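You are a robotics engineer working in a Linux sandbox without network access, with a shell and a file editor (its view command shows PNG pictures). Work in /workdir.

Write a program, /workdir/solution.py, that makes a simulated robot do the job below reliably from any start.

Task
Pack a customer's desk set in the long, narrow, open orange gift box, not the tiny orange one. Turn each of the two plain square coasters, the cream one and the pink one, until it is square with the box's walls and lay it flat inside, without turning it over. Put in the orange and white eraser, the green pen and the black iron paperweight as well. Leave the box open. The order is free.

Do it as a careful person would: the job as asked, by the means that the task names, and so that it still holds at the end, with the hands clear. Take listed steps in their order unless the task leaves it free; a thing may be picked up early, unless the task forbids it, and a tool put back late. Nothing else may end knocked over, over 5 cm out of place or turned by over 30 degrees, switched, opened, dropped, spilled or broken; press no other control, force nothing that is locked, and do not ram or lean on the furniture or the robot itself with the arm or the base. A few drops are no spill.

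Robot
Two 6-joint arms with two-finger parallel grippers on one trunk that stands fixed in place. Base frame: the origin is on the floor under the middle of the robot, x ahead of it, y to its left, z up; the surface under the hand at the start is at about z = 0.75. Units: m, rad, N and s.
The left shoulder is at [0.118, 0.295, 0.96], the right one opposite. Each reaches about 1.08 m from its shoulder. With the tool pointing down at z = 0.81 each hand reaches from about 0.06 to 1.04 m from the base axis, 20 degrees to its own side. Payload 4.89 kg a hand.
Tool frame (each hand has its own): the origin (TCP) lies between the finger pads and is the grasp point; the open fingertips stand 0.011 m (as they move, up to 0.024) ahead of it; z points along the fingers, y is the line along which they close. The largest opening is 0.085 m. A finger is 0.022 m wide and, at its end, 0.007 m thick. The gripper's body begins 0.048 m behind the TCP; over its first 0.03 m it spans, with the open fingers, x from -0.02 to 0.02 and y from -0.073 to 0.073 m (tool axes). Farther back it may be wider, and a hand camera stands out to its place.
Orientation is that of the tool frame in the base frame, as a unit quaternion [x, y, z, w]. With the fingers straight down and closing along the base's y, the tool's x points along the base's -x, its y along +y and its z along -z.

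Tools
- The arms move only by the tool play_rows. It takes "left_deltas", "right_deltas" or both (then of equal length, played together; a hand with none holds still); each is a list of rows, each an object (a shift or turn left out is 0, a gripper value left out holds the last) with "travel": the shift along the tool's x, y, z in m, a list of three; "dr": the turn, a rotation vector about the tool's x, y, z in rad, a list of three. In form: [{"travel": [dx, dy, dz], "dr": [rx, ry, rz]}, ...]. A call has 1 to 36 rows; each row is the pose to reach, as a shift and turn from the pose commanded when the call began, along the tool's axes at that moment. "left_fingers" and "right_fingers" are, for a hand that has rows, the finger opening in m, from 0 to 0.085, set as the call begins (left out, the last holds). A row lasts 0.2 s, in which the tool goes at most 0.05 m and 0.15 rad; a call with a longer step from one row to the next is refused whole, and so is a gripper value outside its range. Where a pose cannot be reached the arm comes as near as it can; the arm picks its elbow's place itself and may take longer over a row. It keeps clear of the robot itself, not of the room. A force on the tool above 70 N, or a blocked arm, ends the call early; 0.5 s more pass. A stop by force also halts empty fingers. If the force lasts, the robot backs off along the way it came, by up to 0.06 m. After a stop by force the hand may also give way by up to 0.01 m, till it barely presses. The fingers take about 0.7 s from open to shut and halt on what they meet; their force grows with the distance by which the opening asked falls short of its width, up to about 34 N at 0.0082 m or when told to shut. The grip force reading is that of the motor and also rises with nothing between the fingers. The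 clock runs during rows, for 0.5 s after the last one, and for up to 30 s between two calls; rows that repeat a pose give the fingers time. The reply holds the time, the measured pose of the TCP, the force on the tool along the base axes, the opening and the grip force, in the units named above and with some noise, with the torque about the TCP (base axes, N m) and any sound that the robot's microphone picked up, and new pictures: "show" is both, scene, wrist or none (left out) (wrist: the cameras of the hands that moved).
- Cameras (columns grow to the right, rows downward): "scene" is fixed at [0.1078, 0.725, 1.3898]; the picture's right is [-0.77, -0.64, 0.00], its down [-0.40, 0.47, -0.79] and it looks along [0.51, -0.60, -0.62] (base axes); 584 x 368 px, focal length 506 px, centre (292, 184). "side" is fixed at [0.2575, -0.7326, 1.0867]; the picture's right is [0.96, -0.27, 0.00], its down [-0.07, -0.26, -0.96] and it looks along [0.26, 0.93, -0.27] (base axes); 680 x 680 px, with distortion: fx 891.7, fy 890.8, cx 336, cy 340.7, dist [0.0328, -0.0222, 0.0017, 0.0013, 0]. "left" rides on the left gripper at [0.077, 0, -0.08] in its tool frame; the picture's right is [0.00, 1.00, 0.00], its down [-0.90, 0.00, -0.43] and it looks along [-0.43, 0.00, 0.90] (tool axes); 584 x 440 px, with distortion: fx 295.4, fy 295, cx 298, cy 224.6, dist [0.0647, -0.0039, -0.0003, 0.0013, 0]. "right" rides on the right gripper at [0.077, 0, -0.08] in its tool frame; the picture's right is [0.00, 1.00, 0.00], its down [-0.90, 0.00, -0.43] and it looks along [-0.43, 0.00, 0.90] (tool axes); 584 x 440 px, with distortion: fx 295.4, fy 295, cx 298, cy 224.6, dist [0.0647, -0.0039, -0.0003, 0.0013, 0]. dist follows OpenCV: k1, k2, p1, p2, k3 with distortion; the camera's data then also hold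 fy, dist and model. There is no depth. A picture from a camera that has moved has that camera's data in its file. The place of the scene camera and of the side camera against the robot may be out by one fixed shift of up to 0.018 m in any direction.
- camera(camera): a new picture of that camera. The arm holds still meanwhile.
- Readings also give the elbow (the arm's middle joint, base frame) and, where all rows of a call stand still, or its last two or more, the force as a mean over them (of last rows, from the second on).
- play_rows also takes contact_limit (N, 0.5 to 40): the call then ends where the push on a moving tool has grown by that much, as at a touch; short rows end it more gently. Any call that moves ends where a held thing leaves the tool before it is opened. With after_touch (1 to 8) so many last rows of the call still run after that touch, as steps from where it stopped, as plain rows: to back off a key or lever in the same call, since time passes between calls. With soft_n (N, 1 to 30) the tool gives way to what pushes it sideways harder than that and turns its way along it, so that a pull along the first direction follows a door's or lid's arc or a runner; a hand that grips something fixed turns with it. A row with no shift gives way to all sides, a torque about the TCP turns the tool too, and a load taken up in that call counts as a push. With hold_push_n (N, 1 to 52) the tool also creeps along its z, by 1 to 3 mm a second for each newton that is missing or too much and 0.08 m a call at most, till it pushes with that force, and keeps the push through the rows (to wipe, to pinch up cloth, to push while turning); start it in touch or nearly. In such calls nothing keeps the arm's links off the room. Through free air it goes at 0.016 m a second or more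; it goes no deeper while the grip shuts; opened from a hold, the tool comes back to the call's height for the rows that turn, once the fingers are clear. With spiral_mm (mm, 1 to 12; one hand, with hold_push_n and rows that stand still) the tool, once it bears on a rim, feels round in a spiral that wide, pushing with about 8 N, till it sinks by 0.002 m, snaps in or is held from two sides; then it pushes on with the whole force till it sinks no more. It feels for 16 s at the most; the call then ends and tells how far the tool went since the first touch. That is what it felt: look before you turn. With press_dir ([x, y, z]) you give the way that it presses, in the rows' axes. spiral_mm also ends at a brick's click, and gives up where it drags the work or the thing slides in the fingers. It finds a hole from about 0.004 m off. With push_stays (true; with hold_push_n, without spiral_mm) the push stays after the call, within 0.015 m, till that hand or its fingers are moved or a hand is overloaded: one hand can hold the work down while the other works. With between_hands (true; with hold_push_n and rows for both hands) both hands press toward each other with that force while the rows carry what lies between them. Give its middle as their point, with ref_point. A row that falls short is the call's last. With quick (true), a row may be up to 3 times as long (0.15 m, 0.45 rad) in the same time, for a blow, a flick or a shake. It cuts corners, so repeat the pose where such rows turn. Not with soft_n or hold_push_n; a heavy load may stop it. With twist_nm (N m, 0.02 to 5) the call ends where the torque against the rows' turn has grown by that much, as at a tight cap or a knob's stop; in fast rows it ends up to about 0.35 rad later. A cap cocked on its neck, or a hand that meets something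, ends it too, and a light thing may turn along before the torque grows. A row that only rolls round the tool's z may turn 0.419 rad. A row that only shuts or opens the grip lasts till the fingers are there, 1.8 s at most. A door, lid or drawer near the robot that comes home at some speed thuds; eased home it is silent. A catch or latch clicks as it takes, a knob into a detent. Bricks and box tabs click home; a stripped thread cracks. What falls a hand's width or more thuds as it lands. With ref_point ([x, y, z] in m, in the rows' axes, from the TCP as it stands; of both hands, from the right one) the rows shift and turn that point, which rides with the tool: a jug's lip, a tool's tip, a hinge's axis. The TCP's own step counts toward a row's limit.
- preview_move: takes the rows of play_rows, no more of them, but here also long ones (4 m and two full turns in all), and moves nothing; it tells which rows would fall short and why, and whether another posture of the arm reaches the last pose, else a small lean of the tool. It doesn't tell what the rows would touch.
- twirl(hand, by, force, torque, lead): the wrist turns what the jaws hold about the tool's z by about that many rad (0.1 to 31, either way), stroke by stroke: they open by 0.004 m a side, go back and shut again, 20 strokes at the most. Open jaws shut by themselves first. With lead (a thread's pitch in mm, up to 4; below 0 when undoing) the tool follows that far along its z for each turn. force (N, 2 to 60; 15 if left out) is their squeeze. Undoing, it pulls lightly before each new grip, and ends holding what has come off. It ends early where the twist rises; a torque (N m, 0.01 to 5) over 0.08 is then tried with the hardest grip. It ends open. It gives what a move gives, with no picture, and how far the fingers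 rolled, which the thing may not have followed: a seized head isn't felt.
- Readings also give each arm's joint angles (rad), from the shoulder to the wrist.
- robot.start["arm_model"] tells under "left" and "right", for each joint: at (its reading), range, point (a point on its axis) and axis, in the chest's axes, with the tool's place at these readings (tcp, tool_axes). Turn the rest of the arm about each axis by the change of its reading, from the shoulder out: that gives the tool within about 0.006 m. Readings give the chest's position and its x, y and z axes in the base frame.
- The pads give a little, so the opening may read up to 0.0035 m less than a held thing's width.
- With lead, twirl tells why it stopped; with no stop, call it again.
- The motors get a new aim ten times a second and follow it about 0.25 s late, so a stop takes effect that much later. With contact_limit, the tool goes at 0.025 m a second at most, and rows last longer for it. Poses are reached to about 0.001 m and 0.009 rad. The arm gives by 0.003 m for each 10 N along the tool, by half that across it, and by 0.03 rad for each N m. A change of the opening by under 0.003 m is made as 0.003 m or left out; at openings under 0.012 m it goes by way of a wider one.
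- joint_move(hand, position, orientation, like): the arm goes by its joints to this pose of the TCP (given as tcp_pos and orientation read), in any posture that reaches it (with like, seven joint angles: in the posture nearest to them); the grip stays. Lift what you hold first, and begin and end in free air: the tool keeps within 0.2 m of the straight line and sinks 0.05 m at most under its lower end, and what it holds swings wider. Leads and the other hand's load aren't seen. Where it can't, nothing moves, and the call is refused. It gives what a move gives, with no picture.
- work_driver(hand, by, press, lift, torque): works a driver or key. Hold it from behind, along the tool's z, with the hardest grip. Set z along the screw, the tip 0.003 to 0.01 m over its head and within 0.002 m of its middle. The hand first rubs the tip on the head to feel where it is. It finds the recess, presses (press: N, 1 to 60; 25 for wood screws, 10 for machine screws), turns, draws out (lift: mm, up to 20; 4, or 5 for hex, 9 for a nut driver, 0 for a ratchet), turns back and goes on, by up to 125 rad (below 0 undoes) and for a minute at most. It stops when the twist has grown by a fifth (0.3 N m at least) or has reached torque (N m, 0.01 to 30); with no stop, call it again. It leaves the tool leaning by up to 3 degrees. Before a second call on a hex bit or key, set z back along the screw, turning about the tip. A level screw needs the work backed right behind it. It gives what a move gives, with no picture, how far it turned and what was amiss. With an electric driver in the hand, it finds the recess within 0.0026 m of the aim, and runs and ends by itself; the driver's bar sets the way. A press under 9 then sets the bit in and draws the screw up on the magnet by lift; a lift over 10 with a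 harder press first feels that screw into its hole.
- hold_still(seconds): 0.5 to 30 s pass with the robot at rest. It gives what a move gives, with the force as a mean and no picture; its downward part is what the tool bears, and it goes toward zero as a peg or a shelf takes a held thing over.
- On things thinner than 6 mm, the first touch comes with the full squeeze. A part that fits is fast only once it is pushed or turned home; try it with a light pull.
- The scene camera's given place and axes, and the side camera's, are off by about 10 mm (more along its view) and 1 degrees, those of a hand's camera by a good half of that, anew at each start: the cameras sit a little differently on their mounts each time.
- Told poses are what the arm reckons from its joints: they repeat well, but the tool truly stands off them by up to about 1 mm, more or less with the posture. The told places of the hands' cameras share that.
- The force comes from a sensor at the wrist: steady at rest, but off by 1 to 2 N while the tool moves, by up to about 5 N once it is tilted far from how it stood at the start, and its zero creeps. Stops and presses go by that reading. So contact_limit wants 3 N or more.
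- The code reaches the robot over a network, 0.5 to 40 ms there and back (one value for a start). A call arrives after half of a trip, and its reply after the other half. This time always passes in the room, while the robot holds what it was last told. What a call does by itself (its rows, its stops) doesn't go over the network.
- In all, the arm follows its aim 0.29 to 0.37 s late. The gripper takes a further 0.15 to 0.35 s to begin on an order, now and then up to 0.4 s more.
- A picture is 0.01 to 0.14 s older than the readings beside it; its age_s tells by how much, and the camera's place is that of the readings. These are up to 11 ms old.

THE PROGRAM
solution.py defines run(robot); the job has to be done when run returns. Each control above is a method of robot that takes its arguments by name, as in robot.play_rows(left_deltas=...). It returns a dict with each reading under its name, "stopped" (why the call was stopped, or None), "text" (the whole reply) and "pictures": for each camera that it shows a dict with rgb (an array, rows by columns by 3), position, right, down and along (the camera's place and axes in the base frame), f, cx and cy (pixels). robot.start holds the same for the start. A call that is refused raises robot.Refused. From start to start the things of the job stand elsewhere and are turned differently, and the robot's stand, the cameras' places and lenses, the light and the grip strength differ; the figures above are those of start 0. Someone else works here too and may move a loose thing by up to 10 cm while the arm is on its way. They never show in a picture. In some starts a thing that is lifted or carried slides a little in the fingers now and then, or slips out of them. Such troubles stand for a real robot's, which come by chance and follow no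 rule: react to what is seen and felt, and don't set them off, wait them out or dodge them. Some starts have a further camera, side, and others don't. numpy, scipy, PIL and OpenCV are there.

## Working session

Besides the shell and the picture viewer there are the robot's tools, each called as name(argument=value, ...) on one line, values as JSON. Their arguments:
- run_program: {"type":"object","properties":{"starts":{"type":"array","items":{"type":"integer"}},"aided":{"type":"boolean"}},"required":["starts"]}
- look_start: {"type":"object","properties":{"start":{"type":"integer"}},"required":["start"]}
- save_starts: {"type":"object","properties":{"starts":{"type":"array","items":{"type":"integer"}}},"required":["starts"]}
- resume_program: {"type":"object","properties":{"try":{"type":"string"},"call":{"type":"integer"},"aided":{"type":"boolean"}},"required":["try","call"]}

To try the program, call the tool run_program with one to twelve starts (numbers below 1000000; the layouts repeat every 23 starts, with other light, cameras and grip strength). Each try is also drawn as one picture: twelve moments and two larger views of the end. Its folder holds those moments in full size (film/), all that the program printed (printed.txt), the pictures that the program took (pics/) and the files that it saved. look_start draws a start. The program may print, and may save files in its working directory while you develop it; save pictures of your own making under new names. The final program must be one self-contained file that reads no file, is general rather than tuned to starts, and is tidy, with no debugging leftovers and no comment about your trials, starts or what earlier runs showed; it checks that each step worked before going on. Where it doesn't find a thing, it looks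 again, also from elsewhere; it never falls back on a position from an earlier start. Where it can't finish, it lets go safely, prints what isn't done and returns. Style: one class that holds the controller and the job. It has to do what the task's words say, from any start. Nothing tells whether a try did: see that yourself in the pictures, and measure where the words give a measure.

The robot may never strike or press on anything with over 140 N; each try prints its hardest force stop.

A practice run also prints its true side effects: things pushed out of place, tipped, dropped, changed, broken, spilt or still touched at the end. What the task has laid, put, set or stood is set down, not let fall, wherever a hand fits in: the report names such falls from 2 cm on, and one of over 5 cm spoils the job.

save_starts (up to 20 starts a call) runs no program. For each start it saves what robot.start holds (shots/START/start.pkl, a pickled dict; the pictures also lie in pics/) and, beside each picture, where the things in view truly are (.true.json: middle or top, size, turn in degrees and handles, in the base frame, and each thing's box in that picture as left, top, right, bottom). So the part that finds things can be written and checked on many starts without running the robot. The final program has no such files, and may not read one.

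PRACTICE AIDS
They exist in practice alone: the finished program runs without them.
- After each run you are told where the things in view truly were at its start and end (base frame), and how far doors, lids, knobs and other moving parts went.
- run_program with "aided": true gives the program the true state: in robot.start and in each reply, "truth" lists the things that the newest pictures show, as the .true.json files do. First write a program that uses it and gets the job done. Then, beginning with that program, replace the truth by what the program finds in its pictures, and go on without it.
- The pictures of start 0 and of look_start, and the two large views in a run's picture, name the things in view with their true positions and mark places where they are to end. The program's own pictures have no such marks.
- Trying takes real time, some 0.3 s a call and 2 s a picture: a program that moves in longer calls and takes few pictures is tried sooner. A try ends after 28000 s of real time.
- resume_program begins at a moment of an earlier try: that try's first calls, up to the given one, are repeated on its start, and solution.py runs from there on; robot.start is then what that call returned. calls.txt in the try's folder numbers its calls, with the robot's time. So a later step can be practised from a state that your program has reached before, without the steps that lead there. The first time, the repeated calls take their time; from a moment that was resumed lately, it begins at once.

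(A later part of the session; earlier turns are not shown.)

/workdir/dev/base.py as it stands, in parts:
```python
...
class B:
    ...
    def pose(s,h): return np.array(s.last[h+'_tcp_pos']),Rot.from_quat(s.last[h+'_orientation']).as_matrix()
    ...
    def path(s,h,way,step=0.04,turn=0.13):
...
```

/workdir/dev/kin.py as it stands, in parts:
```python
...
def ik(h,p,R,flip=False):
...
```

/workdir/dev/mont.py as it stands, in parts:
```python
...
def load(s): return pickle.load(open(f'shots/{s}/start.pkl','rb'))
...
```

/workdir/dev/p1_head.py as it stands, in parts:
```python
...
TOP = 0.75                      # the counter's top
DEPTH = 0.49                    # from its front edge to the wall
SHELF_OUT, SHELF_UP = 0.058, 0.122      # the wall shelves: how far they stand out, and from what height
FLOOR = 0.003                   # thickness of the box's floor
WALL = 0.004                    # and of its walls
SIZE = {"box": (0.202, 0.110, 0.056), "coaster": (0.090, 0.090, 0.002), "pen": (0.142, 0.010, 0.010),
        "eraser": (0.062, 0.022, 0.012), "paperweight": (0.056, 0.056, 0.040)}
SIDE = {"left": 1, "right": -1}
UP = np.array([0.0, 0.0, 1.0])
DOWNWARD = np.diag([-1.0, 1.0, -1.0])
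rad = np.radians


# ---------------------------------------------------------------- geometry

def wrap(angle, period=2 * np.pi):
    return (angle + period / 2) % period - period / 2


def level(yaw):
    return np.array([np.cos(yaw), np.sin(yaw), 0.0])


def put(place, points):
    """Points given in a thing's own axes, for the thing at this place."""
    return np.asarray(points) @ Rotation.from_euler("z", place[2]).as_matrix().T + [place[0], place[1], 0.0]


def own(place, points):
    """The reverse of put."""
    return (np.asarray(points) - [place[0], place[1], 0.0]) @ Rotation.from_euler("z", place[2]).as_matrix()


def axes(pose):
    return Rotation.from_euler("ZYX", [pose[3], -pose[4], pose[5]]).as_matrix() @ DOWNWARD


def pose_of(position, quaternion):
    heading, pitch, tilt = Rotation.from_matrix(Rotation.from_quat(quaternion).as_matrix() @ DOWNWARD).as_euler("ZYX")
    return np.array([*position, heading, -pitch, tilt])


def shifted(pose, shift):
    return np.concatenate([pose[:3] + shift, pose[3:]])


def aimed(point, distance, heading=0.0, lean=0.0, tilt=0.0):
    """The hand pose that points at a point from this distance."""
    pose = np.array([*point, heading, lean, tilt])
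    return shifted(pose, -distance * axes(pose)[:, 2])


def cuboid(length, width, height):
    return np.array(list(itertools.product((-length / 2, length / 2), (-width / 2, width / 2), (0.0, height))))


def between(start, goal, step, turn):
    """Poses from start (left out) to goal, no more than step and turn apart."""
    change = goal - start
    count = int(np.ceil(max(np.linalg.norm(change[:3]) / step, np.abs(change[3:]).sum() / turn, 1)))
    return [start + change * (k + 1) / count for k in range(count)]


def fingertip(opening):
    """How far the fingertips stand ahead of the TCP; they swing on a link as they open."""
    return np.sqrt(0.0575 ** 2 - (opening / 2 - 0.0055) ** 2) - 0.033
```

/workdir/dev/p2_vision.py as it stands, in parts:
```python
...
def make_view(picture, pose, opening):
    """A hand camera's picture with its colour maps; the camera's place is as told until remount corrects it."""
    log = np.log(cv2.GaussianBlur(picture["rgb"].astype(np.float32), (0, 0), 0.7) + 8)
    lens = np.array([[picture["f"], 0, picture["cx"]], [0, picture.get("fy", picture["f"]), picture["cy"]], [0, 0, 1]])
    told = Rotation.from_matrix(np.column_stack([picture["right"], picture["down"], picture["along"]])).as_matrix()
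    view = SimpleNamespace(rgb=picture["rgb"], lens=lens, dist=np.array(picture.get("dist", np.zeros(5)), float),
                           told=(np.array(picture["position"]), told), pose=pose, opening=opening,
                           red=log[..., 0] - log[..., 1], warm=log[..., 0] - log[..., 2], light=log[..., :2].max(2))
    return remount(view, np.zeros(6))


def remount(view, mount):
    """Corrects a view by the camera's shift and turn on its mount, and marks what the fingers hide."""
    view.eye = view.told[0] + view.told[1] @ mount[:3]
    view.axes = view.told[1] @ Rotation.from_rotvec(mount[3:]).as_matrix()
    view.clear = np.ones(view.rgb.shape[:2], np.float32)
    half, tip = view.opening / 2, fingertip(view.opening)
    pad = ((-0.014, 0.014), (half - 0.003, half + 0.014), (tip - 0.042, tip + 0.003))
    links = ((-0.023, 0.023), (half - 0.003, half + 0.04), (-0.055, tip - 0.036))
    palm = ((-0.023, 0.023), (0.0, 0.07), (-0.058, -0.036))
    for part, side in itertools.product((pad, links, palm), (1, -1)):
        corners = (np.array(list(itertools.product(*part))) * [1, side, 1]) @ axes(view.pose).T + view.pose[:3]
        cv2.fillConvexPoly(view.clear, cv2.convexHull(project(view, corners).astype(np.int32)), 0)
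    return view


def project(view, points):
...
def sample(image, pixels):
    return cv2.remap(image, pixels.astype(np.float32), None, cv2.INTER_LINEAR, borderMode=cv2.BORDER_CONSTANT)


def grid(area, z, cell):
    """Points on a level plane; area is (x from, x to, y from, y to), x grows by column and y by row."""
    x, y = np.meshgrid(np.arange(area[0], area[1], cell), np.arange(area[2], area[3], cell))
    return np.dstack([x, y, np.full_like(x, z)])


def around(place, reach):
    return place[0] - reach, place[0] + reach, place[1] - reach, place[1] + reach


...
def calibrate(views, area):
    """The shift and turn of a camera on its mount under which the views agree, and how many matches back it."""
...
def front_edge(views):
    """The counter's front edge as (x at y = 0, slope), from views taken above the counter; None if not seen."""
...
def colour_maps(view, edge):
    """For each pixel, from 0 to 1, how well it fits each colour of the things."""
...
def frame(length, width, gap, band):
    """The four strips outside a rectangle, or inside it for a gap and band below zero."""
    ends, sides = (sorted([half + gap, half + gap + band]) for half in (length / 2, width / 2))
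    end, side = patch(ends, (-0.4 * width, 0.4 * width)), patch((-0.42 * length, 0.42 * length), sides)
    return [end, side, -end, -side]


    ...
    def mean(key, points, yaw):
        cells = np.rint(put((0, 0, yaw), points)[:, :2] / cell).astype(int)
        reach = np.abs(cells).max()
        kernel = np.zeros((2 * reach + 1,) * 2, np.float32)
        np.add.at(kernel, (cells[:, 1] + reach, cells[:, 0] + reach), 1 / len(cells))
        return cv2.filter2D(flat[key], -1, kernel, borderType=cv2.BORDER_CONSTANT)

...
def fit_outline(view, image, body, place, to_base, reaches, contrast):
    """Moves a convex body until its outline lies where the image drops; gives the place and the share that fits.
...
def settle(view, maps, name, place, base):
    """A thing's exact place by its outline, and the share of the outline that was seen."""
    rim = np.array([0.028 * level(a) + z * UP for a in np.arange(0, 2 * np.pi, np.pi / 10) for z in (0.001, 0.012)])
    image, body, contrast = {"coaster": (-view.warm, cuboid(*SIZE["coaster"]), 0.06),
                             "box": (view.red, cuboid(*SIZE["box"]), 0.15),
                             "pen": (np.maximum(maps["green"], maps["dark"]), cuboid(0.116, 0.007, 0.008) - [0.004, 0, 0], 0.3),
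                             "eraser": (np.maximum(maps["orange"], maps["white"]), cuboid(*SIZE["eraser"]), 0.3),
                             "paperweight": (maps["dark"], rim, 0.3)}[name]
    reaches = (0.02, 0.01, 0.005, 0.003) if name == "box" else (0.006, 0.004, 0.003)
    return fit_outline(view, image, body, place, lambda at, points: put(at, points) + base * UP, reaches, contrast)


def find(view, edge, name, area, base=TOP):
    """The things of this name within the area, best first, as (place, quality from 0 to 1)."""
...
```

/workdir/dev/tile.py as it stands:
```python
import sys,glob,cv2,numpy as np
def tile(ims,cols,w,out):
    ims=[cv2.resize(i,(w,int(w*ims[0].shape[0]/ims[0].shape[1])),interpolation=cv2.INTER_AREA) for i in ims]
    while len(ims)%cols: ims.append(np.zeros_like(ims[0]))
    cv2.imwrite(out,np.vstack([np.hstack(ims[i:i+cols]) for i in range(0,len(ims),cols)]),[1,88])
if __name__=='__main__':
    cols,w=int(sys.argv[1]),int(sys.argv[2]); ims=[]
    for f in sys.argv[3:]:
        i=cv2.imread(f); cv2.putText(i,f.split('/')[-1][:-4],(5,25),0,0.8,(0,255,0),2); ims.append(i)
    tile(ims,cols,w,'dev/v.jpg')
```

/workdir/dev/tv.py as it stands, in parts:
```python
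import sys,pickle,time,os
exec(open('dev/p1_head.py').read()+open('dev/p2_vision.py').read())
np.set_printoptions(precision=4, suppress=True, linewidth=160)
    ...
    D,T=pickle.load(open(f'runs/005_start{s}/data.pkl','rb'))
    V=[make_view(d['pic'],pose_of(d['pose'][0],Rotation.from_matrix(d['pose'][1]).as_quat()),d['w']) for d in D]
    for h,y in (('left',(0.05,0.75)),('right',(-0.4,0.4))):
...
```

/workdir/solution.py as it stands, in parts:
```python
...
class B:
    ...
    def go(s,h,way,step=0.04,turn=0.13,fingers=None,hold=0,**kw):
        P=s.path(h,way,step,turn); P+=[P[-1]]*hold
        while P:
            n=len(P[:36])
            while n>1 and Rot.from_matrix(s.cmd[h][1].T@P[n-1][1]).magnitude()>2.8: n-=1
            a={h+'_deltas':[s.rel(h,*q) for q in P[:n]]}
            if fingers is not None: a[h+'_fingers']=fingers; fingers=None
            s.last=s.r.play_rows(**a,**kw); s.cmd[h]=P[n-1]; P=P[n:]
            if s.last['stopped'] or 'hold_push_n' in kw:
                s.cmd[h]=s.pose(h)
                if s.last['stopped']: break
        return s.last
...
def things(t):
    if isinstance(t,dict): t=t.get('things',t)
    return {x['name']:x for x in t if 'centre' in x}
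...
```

```bash
cd /workdir; ls shots/0 shots/0/pics; cat dev/summ.py | head -30; python3 - <<'E'
import json,glob,numpy as np
for s in range(23):
    T={}
    for f in glob.glob(f'shots/{s}/**/*.true.json',recursive=True):
        t=json.load(open(f)); t=t.get('things',t) if isinstance(t,dict) else t
        T.update({x['name']:x for x in t if 'centre' in x})
    L=T.get('large persimmon gift box lid'); b=T['small persimmon gift box']
    if not L: print(s,'no lid'); continue
    e=L['centre'][0]-0.328
    def r(n):
        t=T.get(n); return '(%4d %4d %4d)'%(1000*(t['centre'][0]-e),1000*(t['centre'][1]-b['centre'][1]),t['yaw']) if t else '(   ?          )'
    print(s,'e%.3f by%.2f'%(e,b['centre'][1]),'box',r('small persimmon gift box'),'stack',r('large persimmon gift box lid')[6:10],'cr',r('cream pulp coaster'),'pk',r('pink pulp coaster'),'pw',r('iron paperweight')[:10],'er',r('eraser'),'pen',r('pen'))
E
```

```text
shots/0:
pics
start.pkl

shots/0/pics:
000_left.json
000_left.png
000_left.true.json
000_right.json
000_right.png
000_right.true.json
000_scene.json
000_scene.png
000_scene.true.json
000_side.json
000_side.png
000_side.true.json
import json,glob,pickle,sys
for s in range(40):
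    try: st=pickle.load(open(f'shots/{s}/start.pkl','rb'))
    except Exception as e: continue
    T={}
    for f in glob.glob(f'shots/{s}/pics/*.true.json'):
        for t in json.load(open(f))['things']:
            if 'centre' in t: T[t['name']]=t
    print(s, list(st['pictures']), st['left_tcp_pos'], st['right_tcp_pos'])
    for n in ['small persimmon gift box','cream pulp coaster','pink pulp coaster','pen','eraser','iron paperweight']:
        t=T.get(n)
        print('   ',n, t and (t['centre'],t['size'],t['yaw'],t['tilt']))
0 e0.462 by-0.21 box (  79    0 -131) stack    6 cr (  82  277 -172) pk (  48  407    8) pw ( 233  456 er (  76  667 -115) pen ( 355  557   -9)Traceback (most recent call last):
  File "<stdin>", line 7, in <module>
KeyError: 'small persimmon gift box'
```

```bash
cd /workdir; cat > dev/lay.py <<'E'
import json,glob,numpy as np,pickle
def load(s):
    T={}
    for f in glob.glob(f'shots/{s}/pics/*.true.json'):
        T.update({x['name']:x for x in json.load(open(f))['things'] if 'centre' in x})
    return T
if __name__=='__main__':
  OUT={}
  for s in range(23):
    T={}
    for k in range(s,80,23): T.update(load(k))
    L=T.get('large persimmon gift box lid') or T.get('large persimmon gift box'); b=T.get('small persimmon gift box')
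    if not L or not b: print(s,'missing',bool(L),bool(b)); continue
    e=L['centre'][0]-0.328; OUT[s]=(e,T)
    def r(n):
        t=T.get(n); return '(%3d %4d %4d)'%(1000*(t['centre'][0]-e),1000*(t['centre'][1]-b['centre'][1]),t['yaw']) if t else '(  ?          )'
    print(s,'e%.3f by%.2f'%(e,b['centre'][1]),'box',r('small persimmon gift box'),'st %d'%(1000*(L['centre'][1]-b['centre'][1])),'cr',r('cream pulp coaster'),'pk',r('pink pulp coaster'),'pw',r('iron paperweight')[:9],'er',r('eraser'),'pen',r('pen'))
  pickle.dump(OUT,open('dev/lay.pkl','wb'))
E
python3 dev/lay.py
```

```text
0 e0.462 by-0.21 box ( 79    0 -131) st 6 cr ( 82  277 -172) pk ( 48  407    8) pw (233  456 er ( 76  667 -115) pen (355  557   -9)
1 e0.412 by-0.27 box ( 45    0   87) st 12 cr (150  194   15) pk ( 89  371  -96) pw (330  534 er (169  759   64) pen (138  478   17)
2 e0.462 by-0.23 box (100    0  -57) st -24 cr (165  272  178) pk ( 66  293  -86) pw (277  418 er (159  478 -173) pen ( 69  397  174)
3 e0.412 by-0.33 box (125    0  -88) st 29 cr (151  233  -23) pk ( 42  400  -66) pw (370  574 er (163  784   57) pen ( 19  638   84)
4 e0.462 by-0.29 box ( 79    0 -108) st -11 cr (153  222  -35) pk (150  363   88) pw (408  524 er ( 72  489    9) pen (222  485 -172)
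5 e0.462 by-0.25 box ( 77    0 -177) st -3 cr (135  187  139) pk (130  319  -78) pw (332  511 er (121  406  118) pen ( 68  472    1)
6 e0.462 by-0.28 box ( 47    0  -84) st 26 cr (147  229  -51) pk (162  448   88) pw (368  542 er ( 69  496   14) pen (168  542 -176)
7 e0.462 by-0.29 box ( 99    0 -120) st 37 cr ( 88  263  169) pk ( 88  374   94) pw (375  550 er (106  527  126) pen (214  494  -37)
8 e0.412 by-0.29 box ( 66    0  -71) st 38 cr ( 80  204 -102) pk (112  400  -26) pw (401  556 er (267  554  -75) pen (191  476   86)
9 e0.462 by-0.33 box ( 87    0 -119) st 25 cr ( 67  203   15) pk (128  358  120) pw (352  557 er ( 19  689   62) pen (311  452 -170)
10 e0.462 by-0.24 box (100    0  -47) st 36 cr ( 92  197  101) pk (144  365  -56) pw (343  530 er ( 47  620  159) pen (221  478 -146)
11 e0.512 by-0.23 box ( 99    0  113) st -21 cr ( 76  209  -97) pk ( 54  331 -161) pw (378  495 er ( 46  616  154) pen ( 76  447  -22)
12 missing True False
13 e0.462 by-0.29 box (136    0  -82) st 37 cr ( 91  264    1) pk ( 34  361  -84) pw (403  482 er (294  562  -52) pen ( 52  469   -5)
14 e0.462 by-0.36 box (124    0   89) st 3 cr ( 47  186  163) pk ( 38  350   91) pw (374  546 er ( 33  621 -112) pen (133  456  168)
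15 e0.512 by-0.30 box ( 79    0   17) st -4 cr (150  164 -104) pk ( 96  364  -64) pw (377  441 er ( 31  597  -17) pen (365  517    7)
16 e0.412 by-0.19 box ( 68    0   62) st -13 cr (152  182  173) pk ( 86  311 -174) pw (404  430 er ( 30  655 -112) pen (309  468   51)
17 e0.462 by-0.22 box (138    0   97) st 13 cr (121  191   65) pk ( 48  364   39) pw (402  585 er ( 85  680  -64) pen (154  457  162)
18 e0.462 by-0.21 box ( 95    0  -67) st 6 cr ( 81  191  -51) pk (127  351  -40) pw (154  463 er ( 59  607  178) pen ( 22  423  -75)
19 e0.512 by-0.32 box (115    0 -105) st 19 cr ( 83  195   74) pk ( 75  360 -156) pw (308  567 er ( 13  571   74) pen (209  482 -153)
20 e0.412 by-0.28 box (105    0   54) st -24 cr ( 69  200  -74) pk (144  339  127) pw (326  480 er ( 51  703  143) pen ( 23  464   79)
21 e0.512 by-0.21 box ( 81    0   39) st -45 cr ( 84  168  151) pk ( 57  293    6) pw (332  443 er (105  434   90) pen (165  382 -178)
22 e0.512 by-0.22 box ( 95    0  -76) st -39 cr (139  166   89) pk ( 57  302  109) pw (101  414 er (185  335   99) pen ( 87  632   84)
```

```bash
cd /workdir; python3 - <<'E'
import re
s=open('dev/p1_head.py').read()
s=s.replace('''def put(place, points):
    """Points given in a thing's own axes, for the thing at this place."""
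    return np.asarray(points) @ Rotation.from_euler("z", place[2]).as_matrix().T + [place[0], place[1], 0.0]


def own(place, points):
    """The reverse of put."""
    return (np.asarray(points) - [place[0], place[1], 0.0]) @ Rotation.from_euler("z", place[2]).as_matrix()


def axes(pose):
    return Rotation.from_euler("ZYX", [pose[3], -pose[4], pose[5]]).as_matrix() @ DOWNWARD


def pose_of(position, quaternion):
    heading, pitch, tilt = Rotation.from_matrix(Rotation.from_quat(quaternion).as_matrix() @ DOWNWARD).as_euler("ZYX")
    return np.array([*position, heading, -pitch, tilt])
''','''def spin(axis, angle):
    return cv2.Rodrigues(np.asarray(axis, float) * angle)[0]


def put(place, points):
    """Points given in a thing's own axes, for the thing at this place; the third number is left as it is."""
    return np.asarray(points) @ spin(UP, place[2]).T + [place[0], place[1], 0.0]


def own(place, points):
    """The reverse of put."""
    return (np.asarray(points) - [place[0], place[1], 0.0]) @ spin(UP, place[2])


def within(frame, place):
    """A place given in the axes of another one."""
    return put(frame, place) + [0.0, 0.0, frame[2]]


def apart(a, b):
    return np.hypot(a[0] - b[0], a[1] - b[1])


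def axes(pose):
    return spin(UP, pose[3]) @ spin((0, -1, 0), pose[4]) @ spin((1, 0, 0), pose[5]) @ DOWNWARD


def pose_of(position, tool_axes):
    turn = tool_axes @ DOWNWARD
    return np.array([*position, np.arctan2(turn[1, 0], turn[0, 0]), np.arcsin(turn[2, 0]), np.arctan2(*turn[2, 1:])])


def in_tool(pose, points):
    """Points given in the tool's axes, for the hand at this pose."""
    return np.asarray(points) @ axes(pose).T + pose[:3]
''')
open('dev/p1_head.py','w').write(s)
s=open('dev/p2_vision.py').read()
s=s.replace("corners = (np.array(list(itertools.product(*part))) * [1, side, 1]) @ axes(view.pose).T + view.pose[:3]","corners = in_tool(view.pose, np.array(list(itertools.product(*part))) * [1, side, 1])")
s=s.replace('''    log = np.log(cv2.GaussianBlur(picture["rgb"].astype(np.float32), (0, 0), 0.7) + 8)
''','''    smooth = cv2.GaussianBlur(picture["rgb"].astype(np.float32), (0, 0), 0.7)
    log = np.log(smooth + 8)
''')
s=s.replace('''red=log[..., 0] - log[..., 1], warm=log[..., 0] - log[..., 2], light=log[..., :2].max(2))''','''red=log[..., 0] - log[..., 1], warm=log[..., 0] - log[..., 2], light=log[..., :2].max(2),
                           glow=(smooth[..., 0] - 1.4 * smooth[..., 1]) / 200)''')
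s=s.replace('''"box": (view.red, cuboid(*SIZE["box"]), 0.15)''','''"box": (view.glow, cuboid(*SIZE["box"]), 0.08)''')
s+='''

def free_room(view, edge, front, area, leave_out=None):
    """A function that tells how far points on the counter are from anything that lies there, or how deep in it."""
    cell, maps = 0.002, colour_maps(view, edge)
    plane = grid(area, TOP + 0.003, cell)
    pixels = project(view, plane)
    taken = np.max([sample(maps[key], pixels) for key in ("white", "orange", "scarlet", "green", "dark")], 0) > 0.5
    taken = (taken | (sample(view.clear, pixels) < 0.99)) & (own(front, plane)[..., 0] > 0.004)
    if leave_out is not None:
        taken &= np.abs(own(leave_out, plane)[..., :2]).max(2) > 0.049
    taken = cv2.morphologyEx(taken.astype(np.uint8), cv2.MORPH_CLOSE, np.ones((5, 5)))
    taken = cv2.morphologyEx(taken, cv2.MORPH_OPEN, np.ones((3, 3)))
    room = (cv2.distanceTransform(1 - taken, cv2.DIST_L2, 5) - cv2.distanceTransform(taken, cv2.DIST_L2, 5)) * cell
    return lambda points: sample(room, (points[..., :2] - plane[0, 0, :2]) / cell)
'''
open('dev/p2_vision.py','w').write(s)
for f in('tv','tb2'):
    s=open(f'dev/{f}.py').read().replace("Rotation.from_matrix(d['pose'][1]).as_quat()","d['pose'][1]"); open(f'dev/{f}.py','w').write(s)
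E
cat > dev/tr.py <<'E'
import sys; sys.path.insert(0,'dev')
from tv import *
from tile import tile
ims=[]
for s in map(int,sys.argv[1:]):
    st=pickle.load(open(f'shots/{s}/start.pkl','rb')); e=pickle.load(open('dev/lay.pkl','rb')).get(s%23,(0.462,))[0]
    h='right'
    v=make_view(st['pictures'][h],pose_of(st[h+'_tcp_pos'],Rotation.from_quat(st[h+'_orientation']).as_matrix()),0.085)
    area=(e-0.06,e+0.34,v.eye[1]-0.1,v.eye[1]+0.3); P=grid(area,TOP,0.001)
    r=free_room(v,e,(e,0,0),area)(P); im=sample(v.rgb,project(v,P)).copy()
    cs,_=cv2.findContours((r<0).astype(np.uint8),cv2.RETR_LIST,cv2.CHAIN_APPROX_NONE); cv2.drawContours(im,cs,-1,(0,0,255),1)
    ims.append(im[...,::-1].copy())
tile(ims,6,300,'dev/v.jpg')
E
python3 dev/tr.py 0 1 2 3 4 5 8 10 11 12 14 34 46 75 53 70 39 74; python3 dev/tv.py 13 | cut -c1-230
```

```text
13 left [ -0.6992  -3.5732 -10.6209] [-0.1196 -0.2146 -0.4189] 3385 2.7s
  edge [0.4621 0.0004]
13 right [ 1.9241 -0.8342  5.5108] [-0.6443 -0.1101  0.2098] 4480 3.7s
  edge [0.4624 0.0007]
  0 cal coa(0.1,-0.1,-0.3 q0.47) pen(-1.4,2.0,-0.0 q0.86) pen(-36.0,5.1,-0.1 q0.28) era(0.2,-0.3,-1.5 q0.85)
  1 cal era(-0.2,0.5,0.2 q0.90) pap(-1.6,1.0,0.0 q0.68)
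  2 cal pen(-1.4,2.2,0.3 q0.85) pen(-37.9,4.9,1.0 q0.37) era(0.6,-0.2,-1.1 q0.83) pap(-0.3,1.2,-0.0 q0.85)
  3 cal era(-0.0,-0.2,0.8 q0.84) pap(-2.2,0.3,-0.0 q0.80)
  4 cal pen(-1.2,2.5,0.3 q0.87) pen(-35.7,5.1,1.1 q0.36)
  5 cal coa(0.1,0.4,0.2 q1.00) coa(-0.6,0.5,-0.5 q1.00) pen(2.6,1.3,-0.2 q0.78) era(0.5,0.3,2.5 q0.73) pap(-1.7,-0.4,0.0 q0.75)
  6 pen coa(-0.6,0.2,-0.5 q0.99) coa(-0.3,0.0,0.2 q0.59) pen(2.1,1.3,0.1 q0.89)
  7 erase era(0.4,-0.7,0.2 q0.91) pap(-2.2,0.8,0.0 q0.74)
  8 iron  era(0.0,0.2,-0.2 q0.44) pap(-1.5,0.6,-0.0 q0.79)
  9 cal box(0.6,-0.1,0.0 q0.93) coa(0.2,0.5,0.3 q1.00) coa(-0.2,1.7,-0.2 q0.72)
  10 cal box(0.6,-0.2,-0.1 q0.65) coa(0.4,0.2,0.2 q1.00) coa(-0.2,0.4,-0.5 q1.00) pen(-0.4,1.5,0.0 q0.83) pen(-44.8,5.4,-0.3 q0.27) era(3.0,-1.6,0.9 q0.57)
  11 cal coa(0.1,0.7,-0.4 q0.96) pen(0.4,0.7,0.9 q0.59) era(1.8,-0.1,1.5 q0.72) pap(0.3,-1.0,0.0 q0.83)
  12 cal box(0.1,-0.3,-0.1 q0.30) coa(0.4,0.2,0.2 q1.00) pap(0.8,-0.1,-0.0 q0.67)
  13 cal era(1.6,0.7,1.4 q0.69) pap(-1.1,-0.2,0.0 q0.84)
  14 cal coa(0.7,0.2,0.3 q1.00) pen(-1.5,-0.0,1.3 q0.50) era(2.3,-0.8,1.3 q0.62)
  15 cream coa(0.7,0.5,0.3 q1.00) coa(0.3,0.8,-0.3 q1.00)
  16 pink  coa(0.3,0.5,-0.4 q1.00) pen(-2.7,2.0,-0.1 q0.48)
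  17 box box(0.1,-0.2,-0.0 q0.96) box(-5.3,37.9,-0.0 q0.25)
{'box': 0.5016443729400635, 'coaster': 1.4512090682983398, 'pen': 2.3082423210144043, 'eraser': 0.9140269756317139, 'paperweight': 0.06746578216552734}
```

View /workdir/dev/v.jpg

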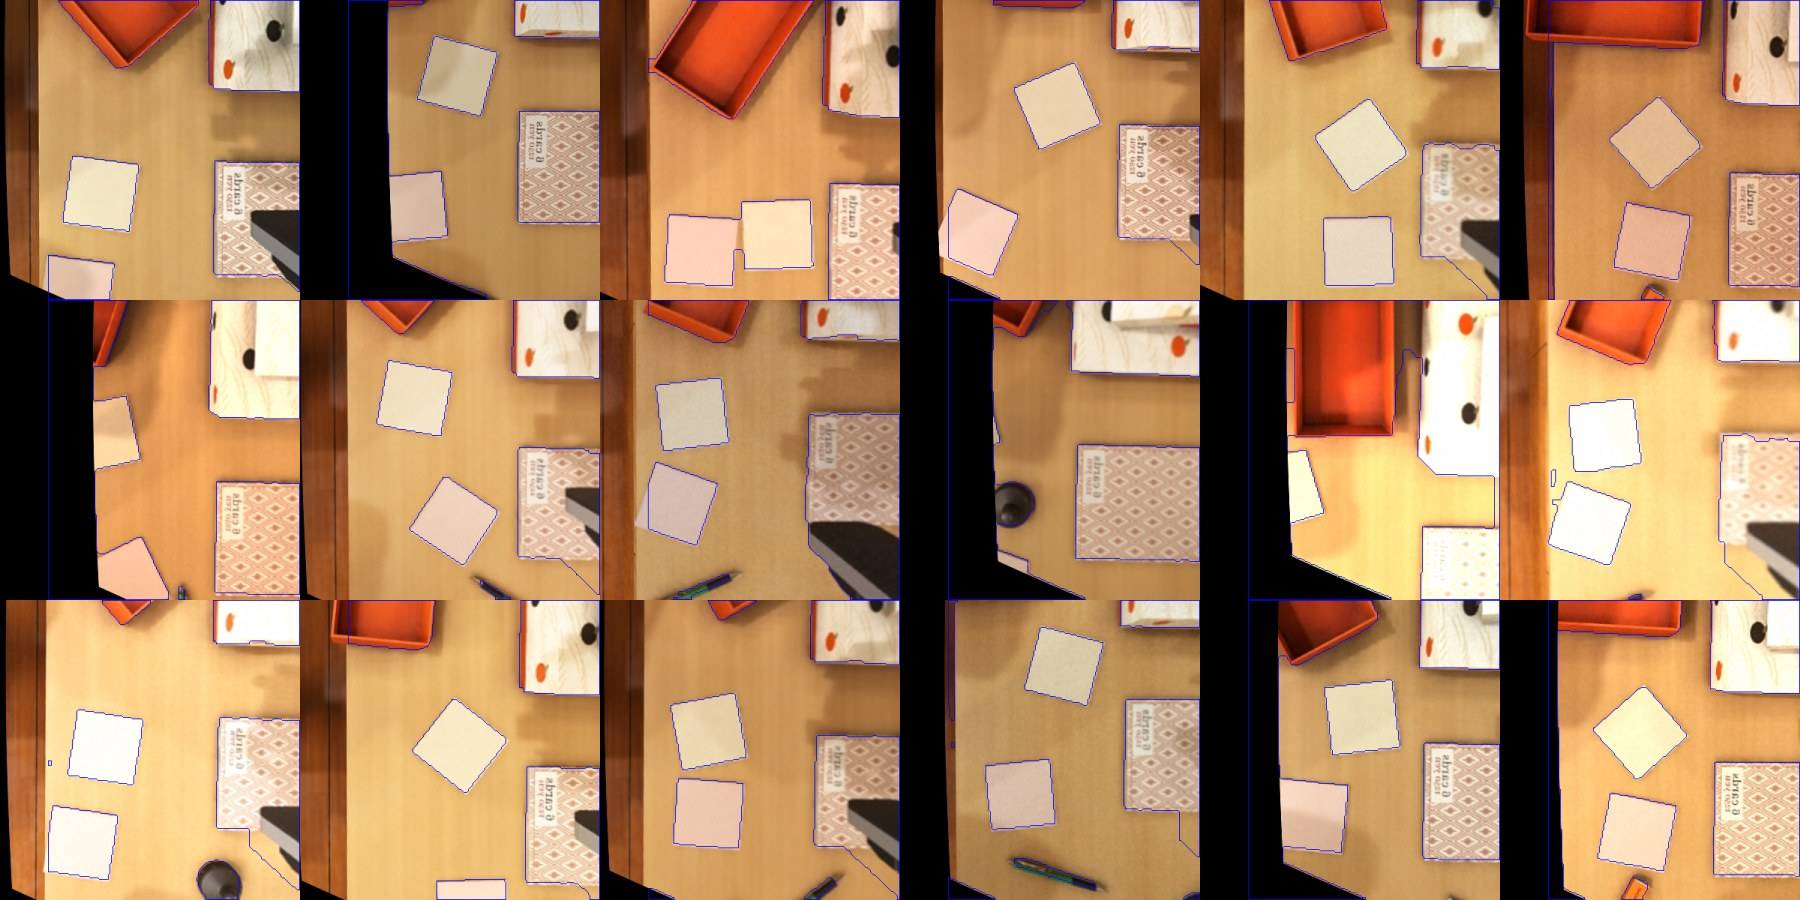

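```bash
cd /workdir; cat > dev/p3_reach.py <<'E'


# ---------------------------------------------------------------- reach and clearance

def arm_balls(hand, pose):
    """Balls (x, y, z, radius) that cover the arm's links, elbow up; None if it can't take the pose with ease."""
    mirror, base = np.array([1, -SIDE[hand], 1]), np.array([0.06, -0.42, 0.96])
    tool_x, _, tool_z = axes(pose).T * mirror
    wrist = pose[:3] * mirror - 0.242 * tool_z - base
    pan = np.arctan2(wrist[1], wrist[0]) - np.arcsin(min(0.134 / np.hypot(*wrist[:2]), 1))
    out, across = level(pan), level(pan + np.pi / 2)
    if abs(tool_z @ across) > 0.96:
        return None
    link = np.cross(tool_z, across) / np.linalg.norm(np.cross(tool_z, across))
    knuckle = wrist - 0.1 * link
    ahead, up = knuckle @ out, knuckle[2]
    bend = np.arccos(np.clip((ahead ** 2 + up ** 2 - 0.425 ** 2 - 0.392 ** 2) / (2 * 0.425 * 0.392), -1, 1))
    shoulder = np.arctan2(ahead, up) - np.arctan2(0.392 * np.sin(bend), 0.425 + 0.392 * np.cos(bend))
    nod = wrap(shoulder + bend - np.arctan2(link @ out, link[2]) + np.pi / 2 - 1.8)
    roll = np.arctan2(tool_x @ np.cross(link, tool_z), -tool_x @ link)
    if not (0.4 < bend < 2.75 and abs(nod) < 2.8 and abs(roll) < 2.9):
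        return None
    elbow = 0.425 * (np.sin(shoulder) * out + np.cos(shoulder) * UP)
    links = ((elbow, knuckle - 0.127 * across, 9), (knuckle - 0.147 * across, knuckle, 4), (knuckle, wrist, 3),
             (wrist - 0.02 * tool_z, wrist + 0.1 * tool_z, 4))
    centres = (np.vstack([np.linspace(*ends) for ends in links]) + base) * mirror
    return np.column_stack([centres, np.full(len(centres), 0.045)])


def hand_balls(pose, opening):
    """Balls that cover the gripper and its camera."""
    half, tip = opening / 2, fingertip(opening)
    finger = ((0.007, half + 0.004, tip - 0.004, 0.004), (0.007, half + 0.005, tip - 0.012, 0.005),
              (0.007, half + 0.006, tip - 0.021, 0.006), (0.007, half + 0.011, tip - 0.031, 0.007),
              (0.013, half + 0.0075, tip - 0.0445, 0.007), (0.007, half + 0.018, tip - 0.041, 0.007),
              (0.007, half + 0.0257, tip - 0.051, 0.007), (0.007, half / 2 + 0.042, -0.052, 0.009),
              (0.007, 0.058, -0.07, 0.011))
    balls = np.array([(x * a, y * b, z, radius) for x, y, z, radius in finger for a in (1, -1) for b in (1, -1)]
                     + [(0, 0, -0.088, 0.04), (0, 0, -0.125, 0.042), (0.055, 0, -0.1, 0.02)]
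                     + [(x, y, z, 0.02) for x, z in ((0.082, -0.092), (-0.042, -0.095), (-0.042, -0.118))
                        for y in (0.012, -0.012)])
    return np.column_stack([in_tool(pose, balls[:, :3]), balls[:, 3]])


def block(place, along, across, height):
    """An upright block, by its ranges in a place's own axes."""
    return place, *np.array([along, across, height]).T


def box_walls(box):
    length, width, height = SIZE["box"][0] / 2, SIZE["box"][1] / 2, (TOP, TOP + SIZE["box"][2])
    return ([block(box, sorted((s * length, s * (length - WALL))), (-width, width), height) for s in (1, -1)]
            + [block(box, (-length, length), sorted((s * width, s * (width - WALL))), height) for s in (1, -1)])


def thing_blocks(name, place, base):
    length, width, height = SIZE[name]
    if name == "paperweight":
        return [block(place, (-0.01, 0.01), (-0.01, 0.01), (base, base + height))] + [
            block((*place[:2], yaw), (-0.027, 0.027), (-0.011, 0.011), (base, base + 0.016)) for yaw in rad([0, 45, 90, 135])]
    return [block(place, (-length / 2, length / 2), (-width / 2, width / 2), (base, base + height))]


def clearance(balls, blocks):
    least = 1.0
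    for place, low, high in blocks:
        points = own(place, balls[:, :3])
        out = np.maximum(low - points, points - high)
        least = min(least, (np.linalg.norm(np.maximum(out, 0), axis=1) + np.minimum(out.max(1), 0) - balls[:, 3]).min())
    return least


# ---------------------------------------------------------------- ways to hold things

def grips(name, place, base):
    """Hand poses that hold a solid thing across its width, or the paperweight by its knob."""
    width, lowest = GRIP[name]
    turns = rad(np.arange(-90, 91, 30)) if name == "paperweight" else wrap(place[2], np.pi) + rad([0, 180, -180])
    leans = rad([0, 10, 20, 30, 35] if name == "paperweight" else [0, 10, -10, 20, -20])
    tilts = rad([0, 12, -12] if name == "pen" else [0])
    for heading, lean, tilt in itertools.product(turns[np.abs(turns) < MAX_HEADING], leans, tilts):
        pose = aimed((*place[:2], base + lowest + 0.006), fingertip(width) - 0.006, heading, lean, tilt)
        corners = [(x, y, fingertip(width)) for x in (-0.011, 0.011) for y in (-width / 2 - 0.01, width / 2 + 0.01)]
        yield shifted(pose, (base + lowest - in_tool(pose, corners)[:, 2].min()) * UP)


def carried(pose, place, goal):
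    """The hand pose that takes what it holds from one place to another."""
    return np.array([*put(goal, own(place, pose[:3])), wrap(pose[3] + goal[2] - place[2]), *pose[4:]])


def rolled(pose, point, yaw, slant):
    """The pose turned about a level line through a point, until the hand slants that far to the line's left."""
    tool_z = axes(pose)[:, 2]
    turn = spin(level(yaw), -slant - np.arctan2(tool_z @ level(yaw + np.pi / 2), -tool_z[2]))
    return pose_of(point + turn @ (pose[:3] - point), turn @ axes(pose))


def under_coaster(far, yaw, slope, pitch, depth, opening):
    """The hand pose whose lower finger reaches by depth under the near edge of a coaster that rises from far."""
    near = far + SIZE["coaster"][0] * (np.sin(slope) * UP - np.cos(slope) * level(yaw))
    pose = np.array([*near, yaw - np.pi / 2, 0.0, np.pi / 2 - pitch])
    return shifted(pose, axes(pose) @ [0.0, opening / 2, depth - fingertip(opening)])
E
cat > dev/p4_job.py <<'E'


# ---------------------------------------------------------------- the job

class Packer:
    """Drives the two arms through the job; a step that fails raises RuntimeError and is tried afresh."""

    def __init__(self, robot):
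        self.robot = robot
        self.reading = robot.start
        self.mounts = {hand: np.zeros(6) for hand in SIDE}
        self.front = None       # a place on the counter's front edge, turned toward the wall
        self.fixed = []         # blocks that stand for the furniture and the stock
        self.box = None
        self.loose = {}         # where the things on the counter were last seen
        self.packed = {}        # where in the box the solid things lie
        self.load = None        # what a hand holds

    # ------------------------------------------------------------ moving

    def pose(self, hand):
        return pose_of(self.reading[hand + "_tcp_pos"], Rotation.from_quat(self.reading[hand + "_orientation"]).as_matrix())

    def opening(self, hand):
        return float(np.clip(self.reading[hand + "_width"], 0, OPEN))

    def play(self, hand, corners, step=0.045, opening=None, rest=0, **options):
        """Moves along straight lines through the poses; gives False if the robot stopped on the way."""
        poses = [self.pose(hand)]
        for corner in corners:
            poses += between(poses[-1], corner, step, min(0.13, 4 * step))
        poses = poses[1:] + poses[-1:] * rest
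        while poses:
            start, count = self.pose(hand), 20 if len(poses) > 22 else len(poses)
            rows = [{"travel": ((pose[:3] - start[:3]) @ axes(start)).tolist(),
                     "dr": Rotation.from_matrix(axes(start).T @ axes(pose)).as_rotvec().tolist()} for pose in poses[:count]]
            fingers = {} if opening is None else {hand + "_fingers": float(opening)}
            self.reading = self.robot.play_rows(**{hand + "_deltas": rows}, **fingers, **options)
            poses, opening = poses[count:], None
            if self.reading["stopped"]:
                return False
        return True

    def move(self, hand, corners, **options):
        """A move that has to arrive."""
        if not self.play(hand, corners, **options):
            raise RuntimeError(f"the {hand} hand was stopped: {self.reading['stopped']}")
        if np.linalg.norm(self.pose(hand)[:3] - corners[-1][:3]) > 0.008:
            raise RuntimeError(f"the {hand} hand fell short")

    def touch_down(self, hand, goal, early, late):
        """Lowers the hand until it touches, which has to be between early over the goal and late under it."""
        if self.play(hand, [shifted(goal, early * UP)], step=0.01, contact_limit=5):
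            if not self.play(hand, [shifted(goal, -late * UP)], step=0.002, contact_limit=3):
                return
        raise RuntimeError(f"the {hand} hand did not touch down where it should")

    def fingers(self, hand, opening):
        self.move(hand, [self.pose(hand)], opening=opening)

    def gap(self, hand, pose, opening, blocks):
        """How far the arm, the hand and its load keep from the blocks; -1 if the pose is out of reach."""
        arm = arm_balls(hand, pose)
        if arm is None:
            return -1.0
        balls = [arm, hand_balls(pose, opening)]
        if self.load and self.load.hand == hand:
            balls.append(np.column_stack([in_tool(pose, self.load.corners), np.zeros(len(self.load.corners))]))
        return clearance(np.vstack(balls), blocks)

    def surroundings(self, without=None):
        """Blocks for all that is known to stand on the counter."""
        blocks = self.fixed + (box_walls(self.box) if self.box is not None else [])
        for name, place in self.loose.items():
            blocks += thing_blocks(name, place, TOP) if name != without else []
        for name, spot in self.packed.items():
            blocks += thing_blocks(name, within(self.box, spot), TOP + FLOOR + 0.004)
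        return blocks

    def travel(self, hand, goal, opening=None, alone=True):
        """Goes through free air by the lowest clear route; alone, it sends the other arm out of the way first."""
        if alone:
            self.park("left" if hand == "right" else "right")
        start, blocks, routes = self.pose(hand), self.surroundings(), []
        width = max(self.opening(hand), opening or 0.0)
        enough = min(0.012, *(self.gap(hand, end, width, blocks) - 0.002 for end in (start, goal)))
        for rise, lane in itertools.product((0.0, 0.03, 0.07, 0.15), (np.inf, 0.12, 0.0)):
            ends = [np.array([*end[:2], max(start[2], goal[2]) + rise, *end[3:]]) for end in (start, goal)]
            vias = [np.array([min(end[0], self.front[0] + lane), *end[1:]]) for end in ends] if self.fixed else ends
            corners = [start, ends[0], *vias, ends[1], goal]
            corners = [b for a, b in zip(corners, corners[1:]) if np.abs(b - a).max() > 1e-4] or [goal]
            poses = [pose for a, b in zip([start] + corners, corners) for pose in between(a, b, 0.02, 0.1)]
            routes.append((min(self.gap(hand, pose, width, blocks) for pose in poses), corners))
            if routes[-1][0] >= max(enough, 0.0):
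                break
        self.move(hand, max(routes, key=lambda route: route[0])[1], step=0.025 if self.load else 0.045, opening=opening)

    def park(self, hand):
        goal = np.array([0.4, 0.65 * SIDE[hand], 1.1, 0.0, 0.0, 0.0])
        if np.linalg.norm(self.pose(hand)[:3] - goal[:3]) > 0.02:
            self.travel(hand, goal, alone=False)

    # ------------------------------------------------------------ looking

    def picture(self, hand):
        self.move(hand, [self.pose(hand)], rest=1)
        picture = self.robot.camera(camera=hand)["pictures"][hand]
        return remount(make_view(picture, self.pose(hand), self.opening(hand)), self.mounts[hand])

    def look_at(self, point, distance, hands=("right", "left")):
        """A picture of a point on the counter from above, by the first of the hands that gets there."""
        for slant, hand in itertools.product((0, 20, 35), hands):
            for lean in rad([-10, 5, 20, 35]):
                pose = aimed((*point[:2], TOP), distance, 0.0, lean, -SIDE[hand] * rad(slant))
                if self.gap(hand, pose, OPEN, self.surroundings()) > 0.025:
                    self.travel(hand, pose, opening=None if self.load else OPEN)
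                    return self.picture(hand)
        raise RuntimeError("no camera gets a view of the place")

    def see(self, view, name, area):
        """The places of such things on the counter within the area, best first."""
        area = (max(area[0], self.front[0] - 0.07), min(area[1], self.front[0] + DEPTH), *area[2:])
        found = [place for place, quality in find(view, self.front[0], name, area) if quality > 0.5]
        return [place for place in found if name == "box" or not self.in_box(place)]

    def in_box(self, place):
        return self.box is not None and (np.abs(own(self.box, place)[:2]) < np.array(SIZE["box"][:2]) / 2).all()

    def search(self, name, near=None):
        """Looks for a thing near a place, and then all over the counter."""
        points = [] if near is None else [near]
        points += [put(self.front, (x, y, 0)) for x in (0.1, 0.3) for y in (0.0, 0.25, -0.25, 0.5)]
        for point, distance in [(point, distance) for distance in (0.26, 0.18) for point in points]:
            view = self.look_at(point, distance, ("left", "right") if point[1] > 0.15 else ("right", "left"))
            for place in self.see(view, name, around(point, 0.3)):
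                return place
        raise RuntimeError(f"no {name} is to be seen")

    def note_box(self, place):
        """Keeps the box's place, with its x along the way in which the coasters go in."""
        facing = rad(80) if self.box is None else self.box[2]
        self.box = np.array([*place[:2], facing + wrap(place[2] - facing, np.pi)])

    def survey(self):
        """Calibrates both hand cameras, then finds the counter's edge, the box and the solid things."""
        views = {hand: [] for hand in SIDE}
        for hand, side in SIDE.items():
            for x, y, distance, *angles in SURVEY[hand]:
                self.travel(hand, aimed((x, y, TOP), distance, *rad(angles)), opening=OPEN)
                views[hand].append(self.picture(hand))
            middle = np.mean([point[1] for point in SURVEY[hand]])
            self.mounts[hand], matches = calibrate(views[hand], (0.38, 0.92, middle - 0.38, middle + 0.38))
            if matches < 100:
                raise RuntimeError(f"the {hand} camera could not be calibrated")
        views = [remount(view, self.mounts[hand]) for hand in ("right", "left") for view in views[hand]]
        edge = front_edge(views)
        if edge is None:
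            raise RuntimeError("the counter's edge is not to be seen")
        self.front, wide = np.array([edge[0], 0.0, -np.arctan(edge[1])]), (-2.0, 2.0)
        self.fixed = [block((0, 0, 0), (-0.15, 0.15), (-0.52, 0.52), (0.7, 0.8)),
                      block(self.front, (DEPTH - 0.005, 1.0), wide, (TOP, 2.0)),
                      block(self.front, (DEPTH - SHELF_OUT - 0.004, 1.0), wide, (TOP + SHELF_UP, 2.0))]
        for name in ("box", *GRIP):
            sightings = (self.see(view, name, around(view.eye, 0.4)) for view in views[::1 if name == "box" else -1])
            place = next((found[0] for found in sightings if found), None)
            if name == "box":
                self.note_box(self.search("box") if place is None else place)
            elif place is not None:
                self.loose[name] = place
        y = own(self.front, self.box)[1]
        self.fixed += [block(self.front, (x, 1.0), (-2.0, y + left), (TOP, TOP + height)) for x, left, height in STOCK]

    # ------------------------------------------------------------ the coasters

    def scoop_poses(self, place):
        """Where the right hand waits before an overhanging coaster, and the poses by which it raises it."""
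        far = put(place, (0.045, 0.0, TOP))
        last = np.arcsin(np.sin(SCOOP_PITCH) - 0.018 * np.cos(SCOOP_PITCH) / 0.09)
        arc = [under_coaster(far, place[2], slope, SCOOP_PITCH, 0.02, 0.036) for slope in np.linspace(-0.02, last, 8)]
        return shifted(arc[0], -0.03 * level(place[2])), arc

    def can_scoop(self, place):
        wait, arc = self.scoop_poses(place)
        return min(self.gap("right", pose, 0.036, self.surroundings()) for pose in (wait, arc[0], arc[-1])) > 0.01

    @staticmethod
    def press_pose(place, base):
        return np.array([*put(place, (0.015, 0.0, base + 0.002 + fingertip(PRESS_OPENING))), place[2], 0.0, 0.0])

    def plan_slide(self, place, view):
        """The best way for a coaster to the edge: its cost, its places, and the point where it is blocked, if so."""
        room = free_room(view, self.front[0], self.front, around(place, 0.25), place)
        rim = np.array([(a, b, 0) for a in np.linspace(-1, 1, 13) for b in np.linspace(-1, 1, 13) if max(abs(a), abs(b)) == 1])
        depth, y, yaw = *own(self.front, place)[:2], wrap(place[2] - self.front[2], np.pi / 2)
        plans = []
        for aside in np.arange(-0.14, 0.141, 0.01):
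            goal, square = (EDGE_DEPTH, y + aside, 0.0), (min(depth, 0.04), y + aside, 0.0)
            if not self.can_scoop(within(self.front, goal)):
                continue
            for via in ((depth, y, yaw), (depth, y, 0.0), (depth, y + aside, yaw), (depth, y + aside, 0.0), (*square[:2], yaw)):
                path = [within(self.front, corner) for corner in ((depth, y, yaw), via, square, goal)]
                steps = np.vstack([np.linspace(a, b, 10) for a, b in zip(path, path[1:])])
                points = np.array([put(step, rim * 0.045) for step in steps])
                free = np.where(np.abs(own(place, points)[..., :2]).max(2) > 0.05, room(points), 1.0)
                length = np.linalg.norm(np.diff(steps, axis=0) * [1, 1, 0.04], axis=1).sum()
                cost = length + 20 * max(0.012 - free.min(), 0) + max(goal[1] - 0.12, 0)
                worst = points[np.unravel_index(free.argmin(), free.shape)]
                plans.append(SimpleNamespace(cost=cost, path=path, blocked=worst if free.min() < -0.001 else None))
        if not plans:
            raise RuntimeError("there is no room to take the coaster at the edge")
        return min(plans, key=lambda plan: plan.cost)

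    def slide(self, path, base=TOP):
        """Presses on a coaster and slides it along its places, unless it no longer lies at the first."""
        poses = [self.press_pose(place, base) for place in path]
        hands = [hand for hand in ("right", "left")
                 if min(self.gap(hand, pose, PRESS_OPENING, self.surroundings()) for pose in poses) > 0.002]
        if not hands:
            raise RuntimeError("no hand gets at the coaster")
        hand = hands[0]
        self.travel(hand, shifted(poses[0], 0.07 * UP), opening=PRESS_OPENING)
        self.touch_down(hand, poses[0], 0.012, 0.008)
        view = self.picture(hand)
        place, share = settle(view, colour_maps(view, self.front[0]), "coaster", path[0], base)
        if share > 0.4 and apart(place, path[0]) < 0.008:
            self.play(hand, [self.pose(hand)], rest=2, hold_push_n=6)
            for pose in poses[1:]:
                pose[2] = self.pose(hand)[2]
                if np.abs(pose - self.pose(hand)).max() > 0.002:
                    self.play(hand, [pose], step=0.008, rest=1, hold_push_n=6)
        self.move(hand, [shifted(self.pose(hand), 0.07 * UP)], step=0.02)

    def bring_to_edge(self):
        """Slides the handiest coaster until it juts out over the edge, square with it; gives its place."""
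        near = put(self.front, (0.1, own(self.front, self.box)[1] + 0.3, 0.0))
        for _ in range(8):
            view = self.look_at(near, 0.22)
            places = self.see(view, "coaster", around(near, 0.25))
            if not places:
                near = self.search("coaster")
                continue
            plan = min((self.plan_slide(place, view) for place in places), key=lambda plan: plan.cost)
            start, goal = plan.path[0], plan.path[-1]
            blockers = [name for name, place in self.loose.items()
                        if plan.blocked is not None and apart(place, plan.blocked) < SIZE[name][0] / 2 + 0.03]
            if apart(start, near) > 0.12:
                near = start
            elif (abs(own(self.front, start)[0] - EDGE_DEPTH) < 0.006 and abs(start[2] - goal[2]) < rad(4)
                  and self.can_scoop(start)):
                return start
            elif blockers:
                self.set_aside(blockers[0], keep_off=places)
            else:
                self.slide(plan.path)
                near = goal
        raise RuntimeError("the coaster would not come to the edge")

    def scoop(self, place):
        """Raises the jutting edge of a coaster on the lower finger until it lies along it, and shuts the hand."""
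        wait, arc = self.scoop_poses(place)
        self.travel("right", shifted(wait, 0.1 * UP), opening=0.036)
        self.move("right", [wait], step=0.02)
        self.move("right", arc[:1], step=0.005, contact_limit=4)
        self.move("right", arc[1:], step=0.01)
        self.fingers("right", 0.0)
        self.load = SimpleNamespace(hand="right", name="coaster", place=np.array([0.051, 0.0, 0.0]), origin=place)
        self.load.corners = put(self.load.place, cuboid(*SIZE["coaster"]))[:, [1, 2, 0]]
        self.move("right", [shifted(self.pose("right"), 0.05 * UP + 0.02 * level(place[2]))], step=0.015)

    def laying_pose(self, far, yaw):
        """The right hand's pose at which the held coaster stands on its far edge there, square with the yaw."""
        tool = axes(under_coaster(far, yaw, SCOOP_PITCH, SCOOP_PITCH, 0.0, 0.0)) @ spin((0, 1, 0), -self.load.place[2])
        return pose_of(far - tool @ put(self.load.place, (0.045, 0.0, 0.0))[[1, 2, 0]], tool)

    def watch_coaster(self):
        """The left camera measures how the coaster sits in the right hand, and where the box stands under it."""
        poses = [aimed((*self.box[:2], TOP + 0.08), distance, 0.0, lean, rad(tilt))
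                 for tilt, distance, lean in itertools.product((-30, -45), (0.24, 0.3), rad([0, 15]))]
        poses = [pose for pose in poses if self.gap("left", pose, OPEN, self.surroundings()) > 0.025]
        for pose in poses[:3]:
            self.travel("left", pose, opening=OPEN, alone=False)
            view, held = self.picture("left"), self.pose("right")
            place, share = fit_outline(view, -view.warm, cuboid(*SIZE["coaster"]) - 0.001 * UP, self.load.place,
                                       lambda at, points: in_tool(held, put(at, points)[:, [1, 2, 0]]),
                                       (0.02, 0.012, 0.006, 0.003, 0.003), 0.06)
            boxes = [place for place, quality in find(view, self.front[0], "box", around(self.box, 0.14)) if quality > 0.25]
            if share > 0.55 and boxes:
                self.load.place = place
                self.note_box(boxes[0])
                return
        raise RuntimeError("the coaster is not seen in the hand over the box")

    def lower_coaster(self, far, yaw):
        """Stands the held coaster on its far edge, and lets the near edge down on the lower finger."""
        self.touch_down("right", self.laying_pose(far, yaw), 0.008, 0.008)
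        self.fingers("right", 0.03)
        self.load = None
        aside = own((*far[:2], yaw), self.pose("right")[:3])[1] * level(yaw + np.pi / 2)
        arc = [under_coaster(far + aside, yaw, rad(35 - 29 * share), rad(45 + 25 * share), 0.016 - 0.012 * share, 0.03)
               for share in np.linspace(0, 1, 10)[1:]]
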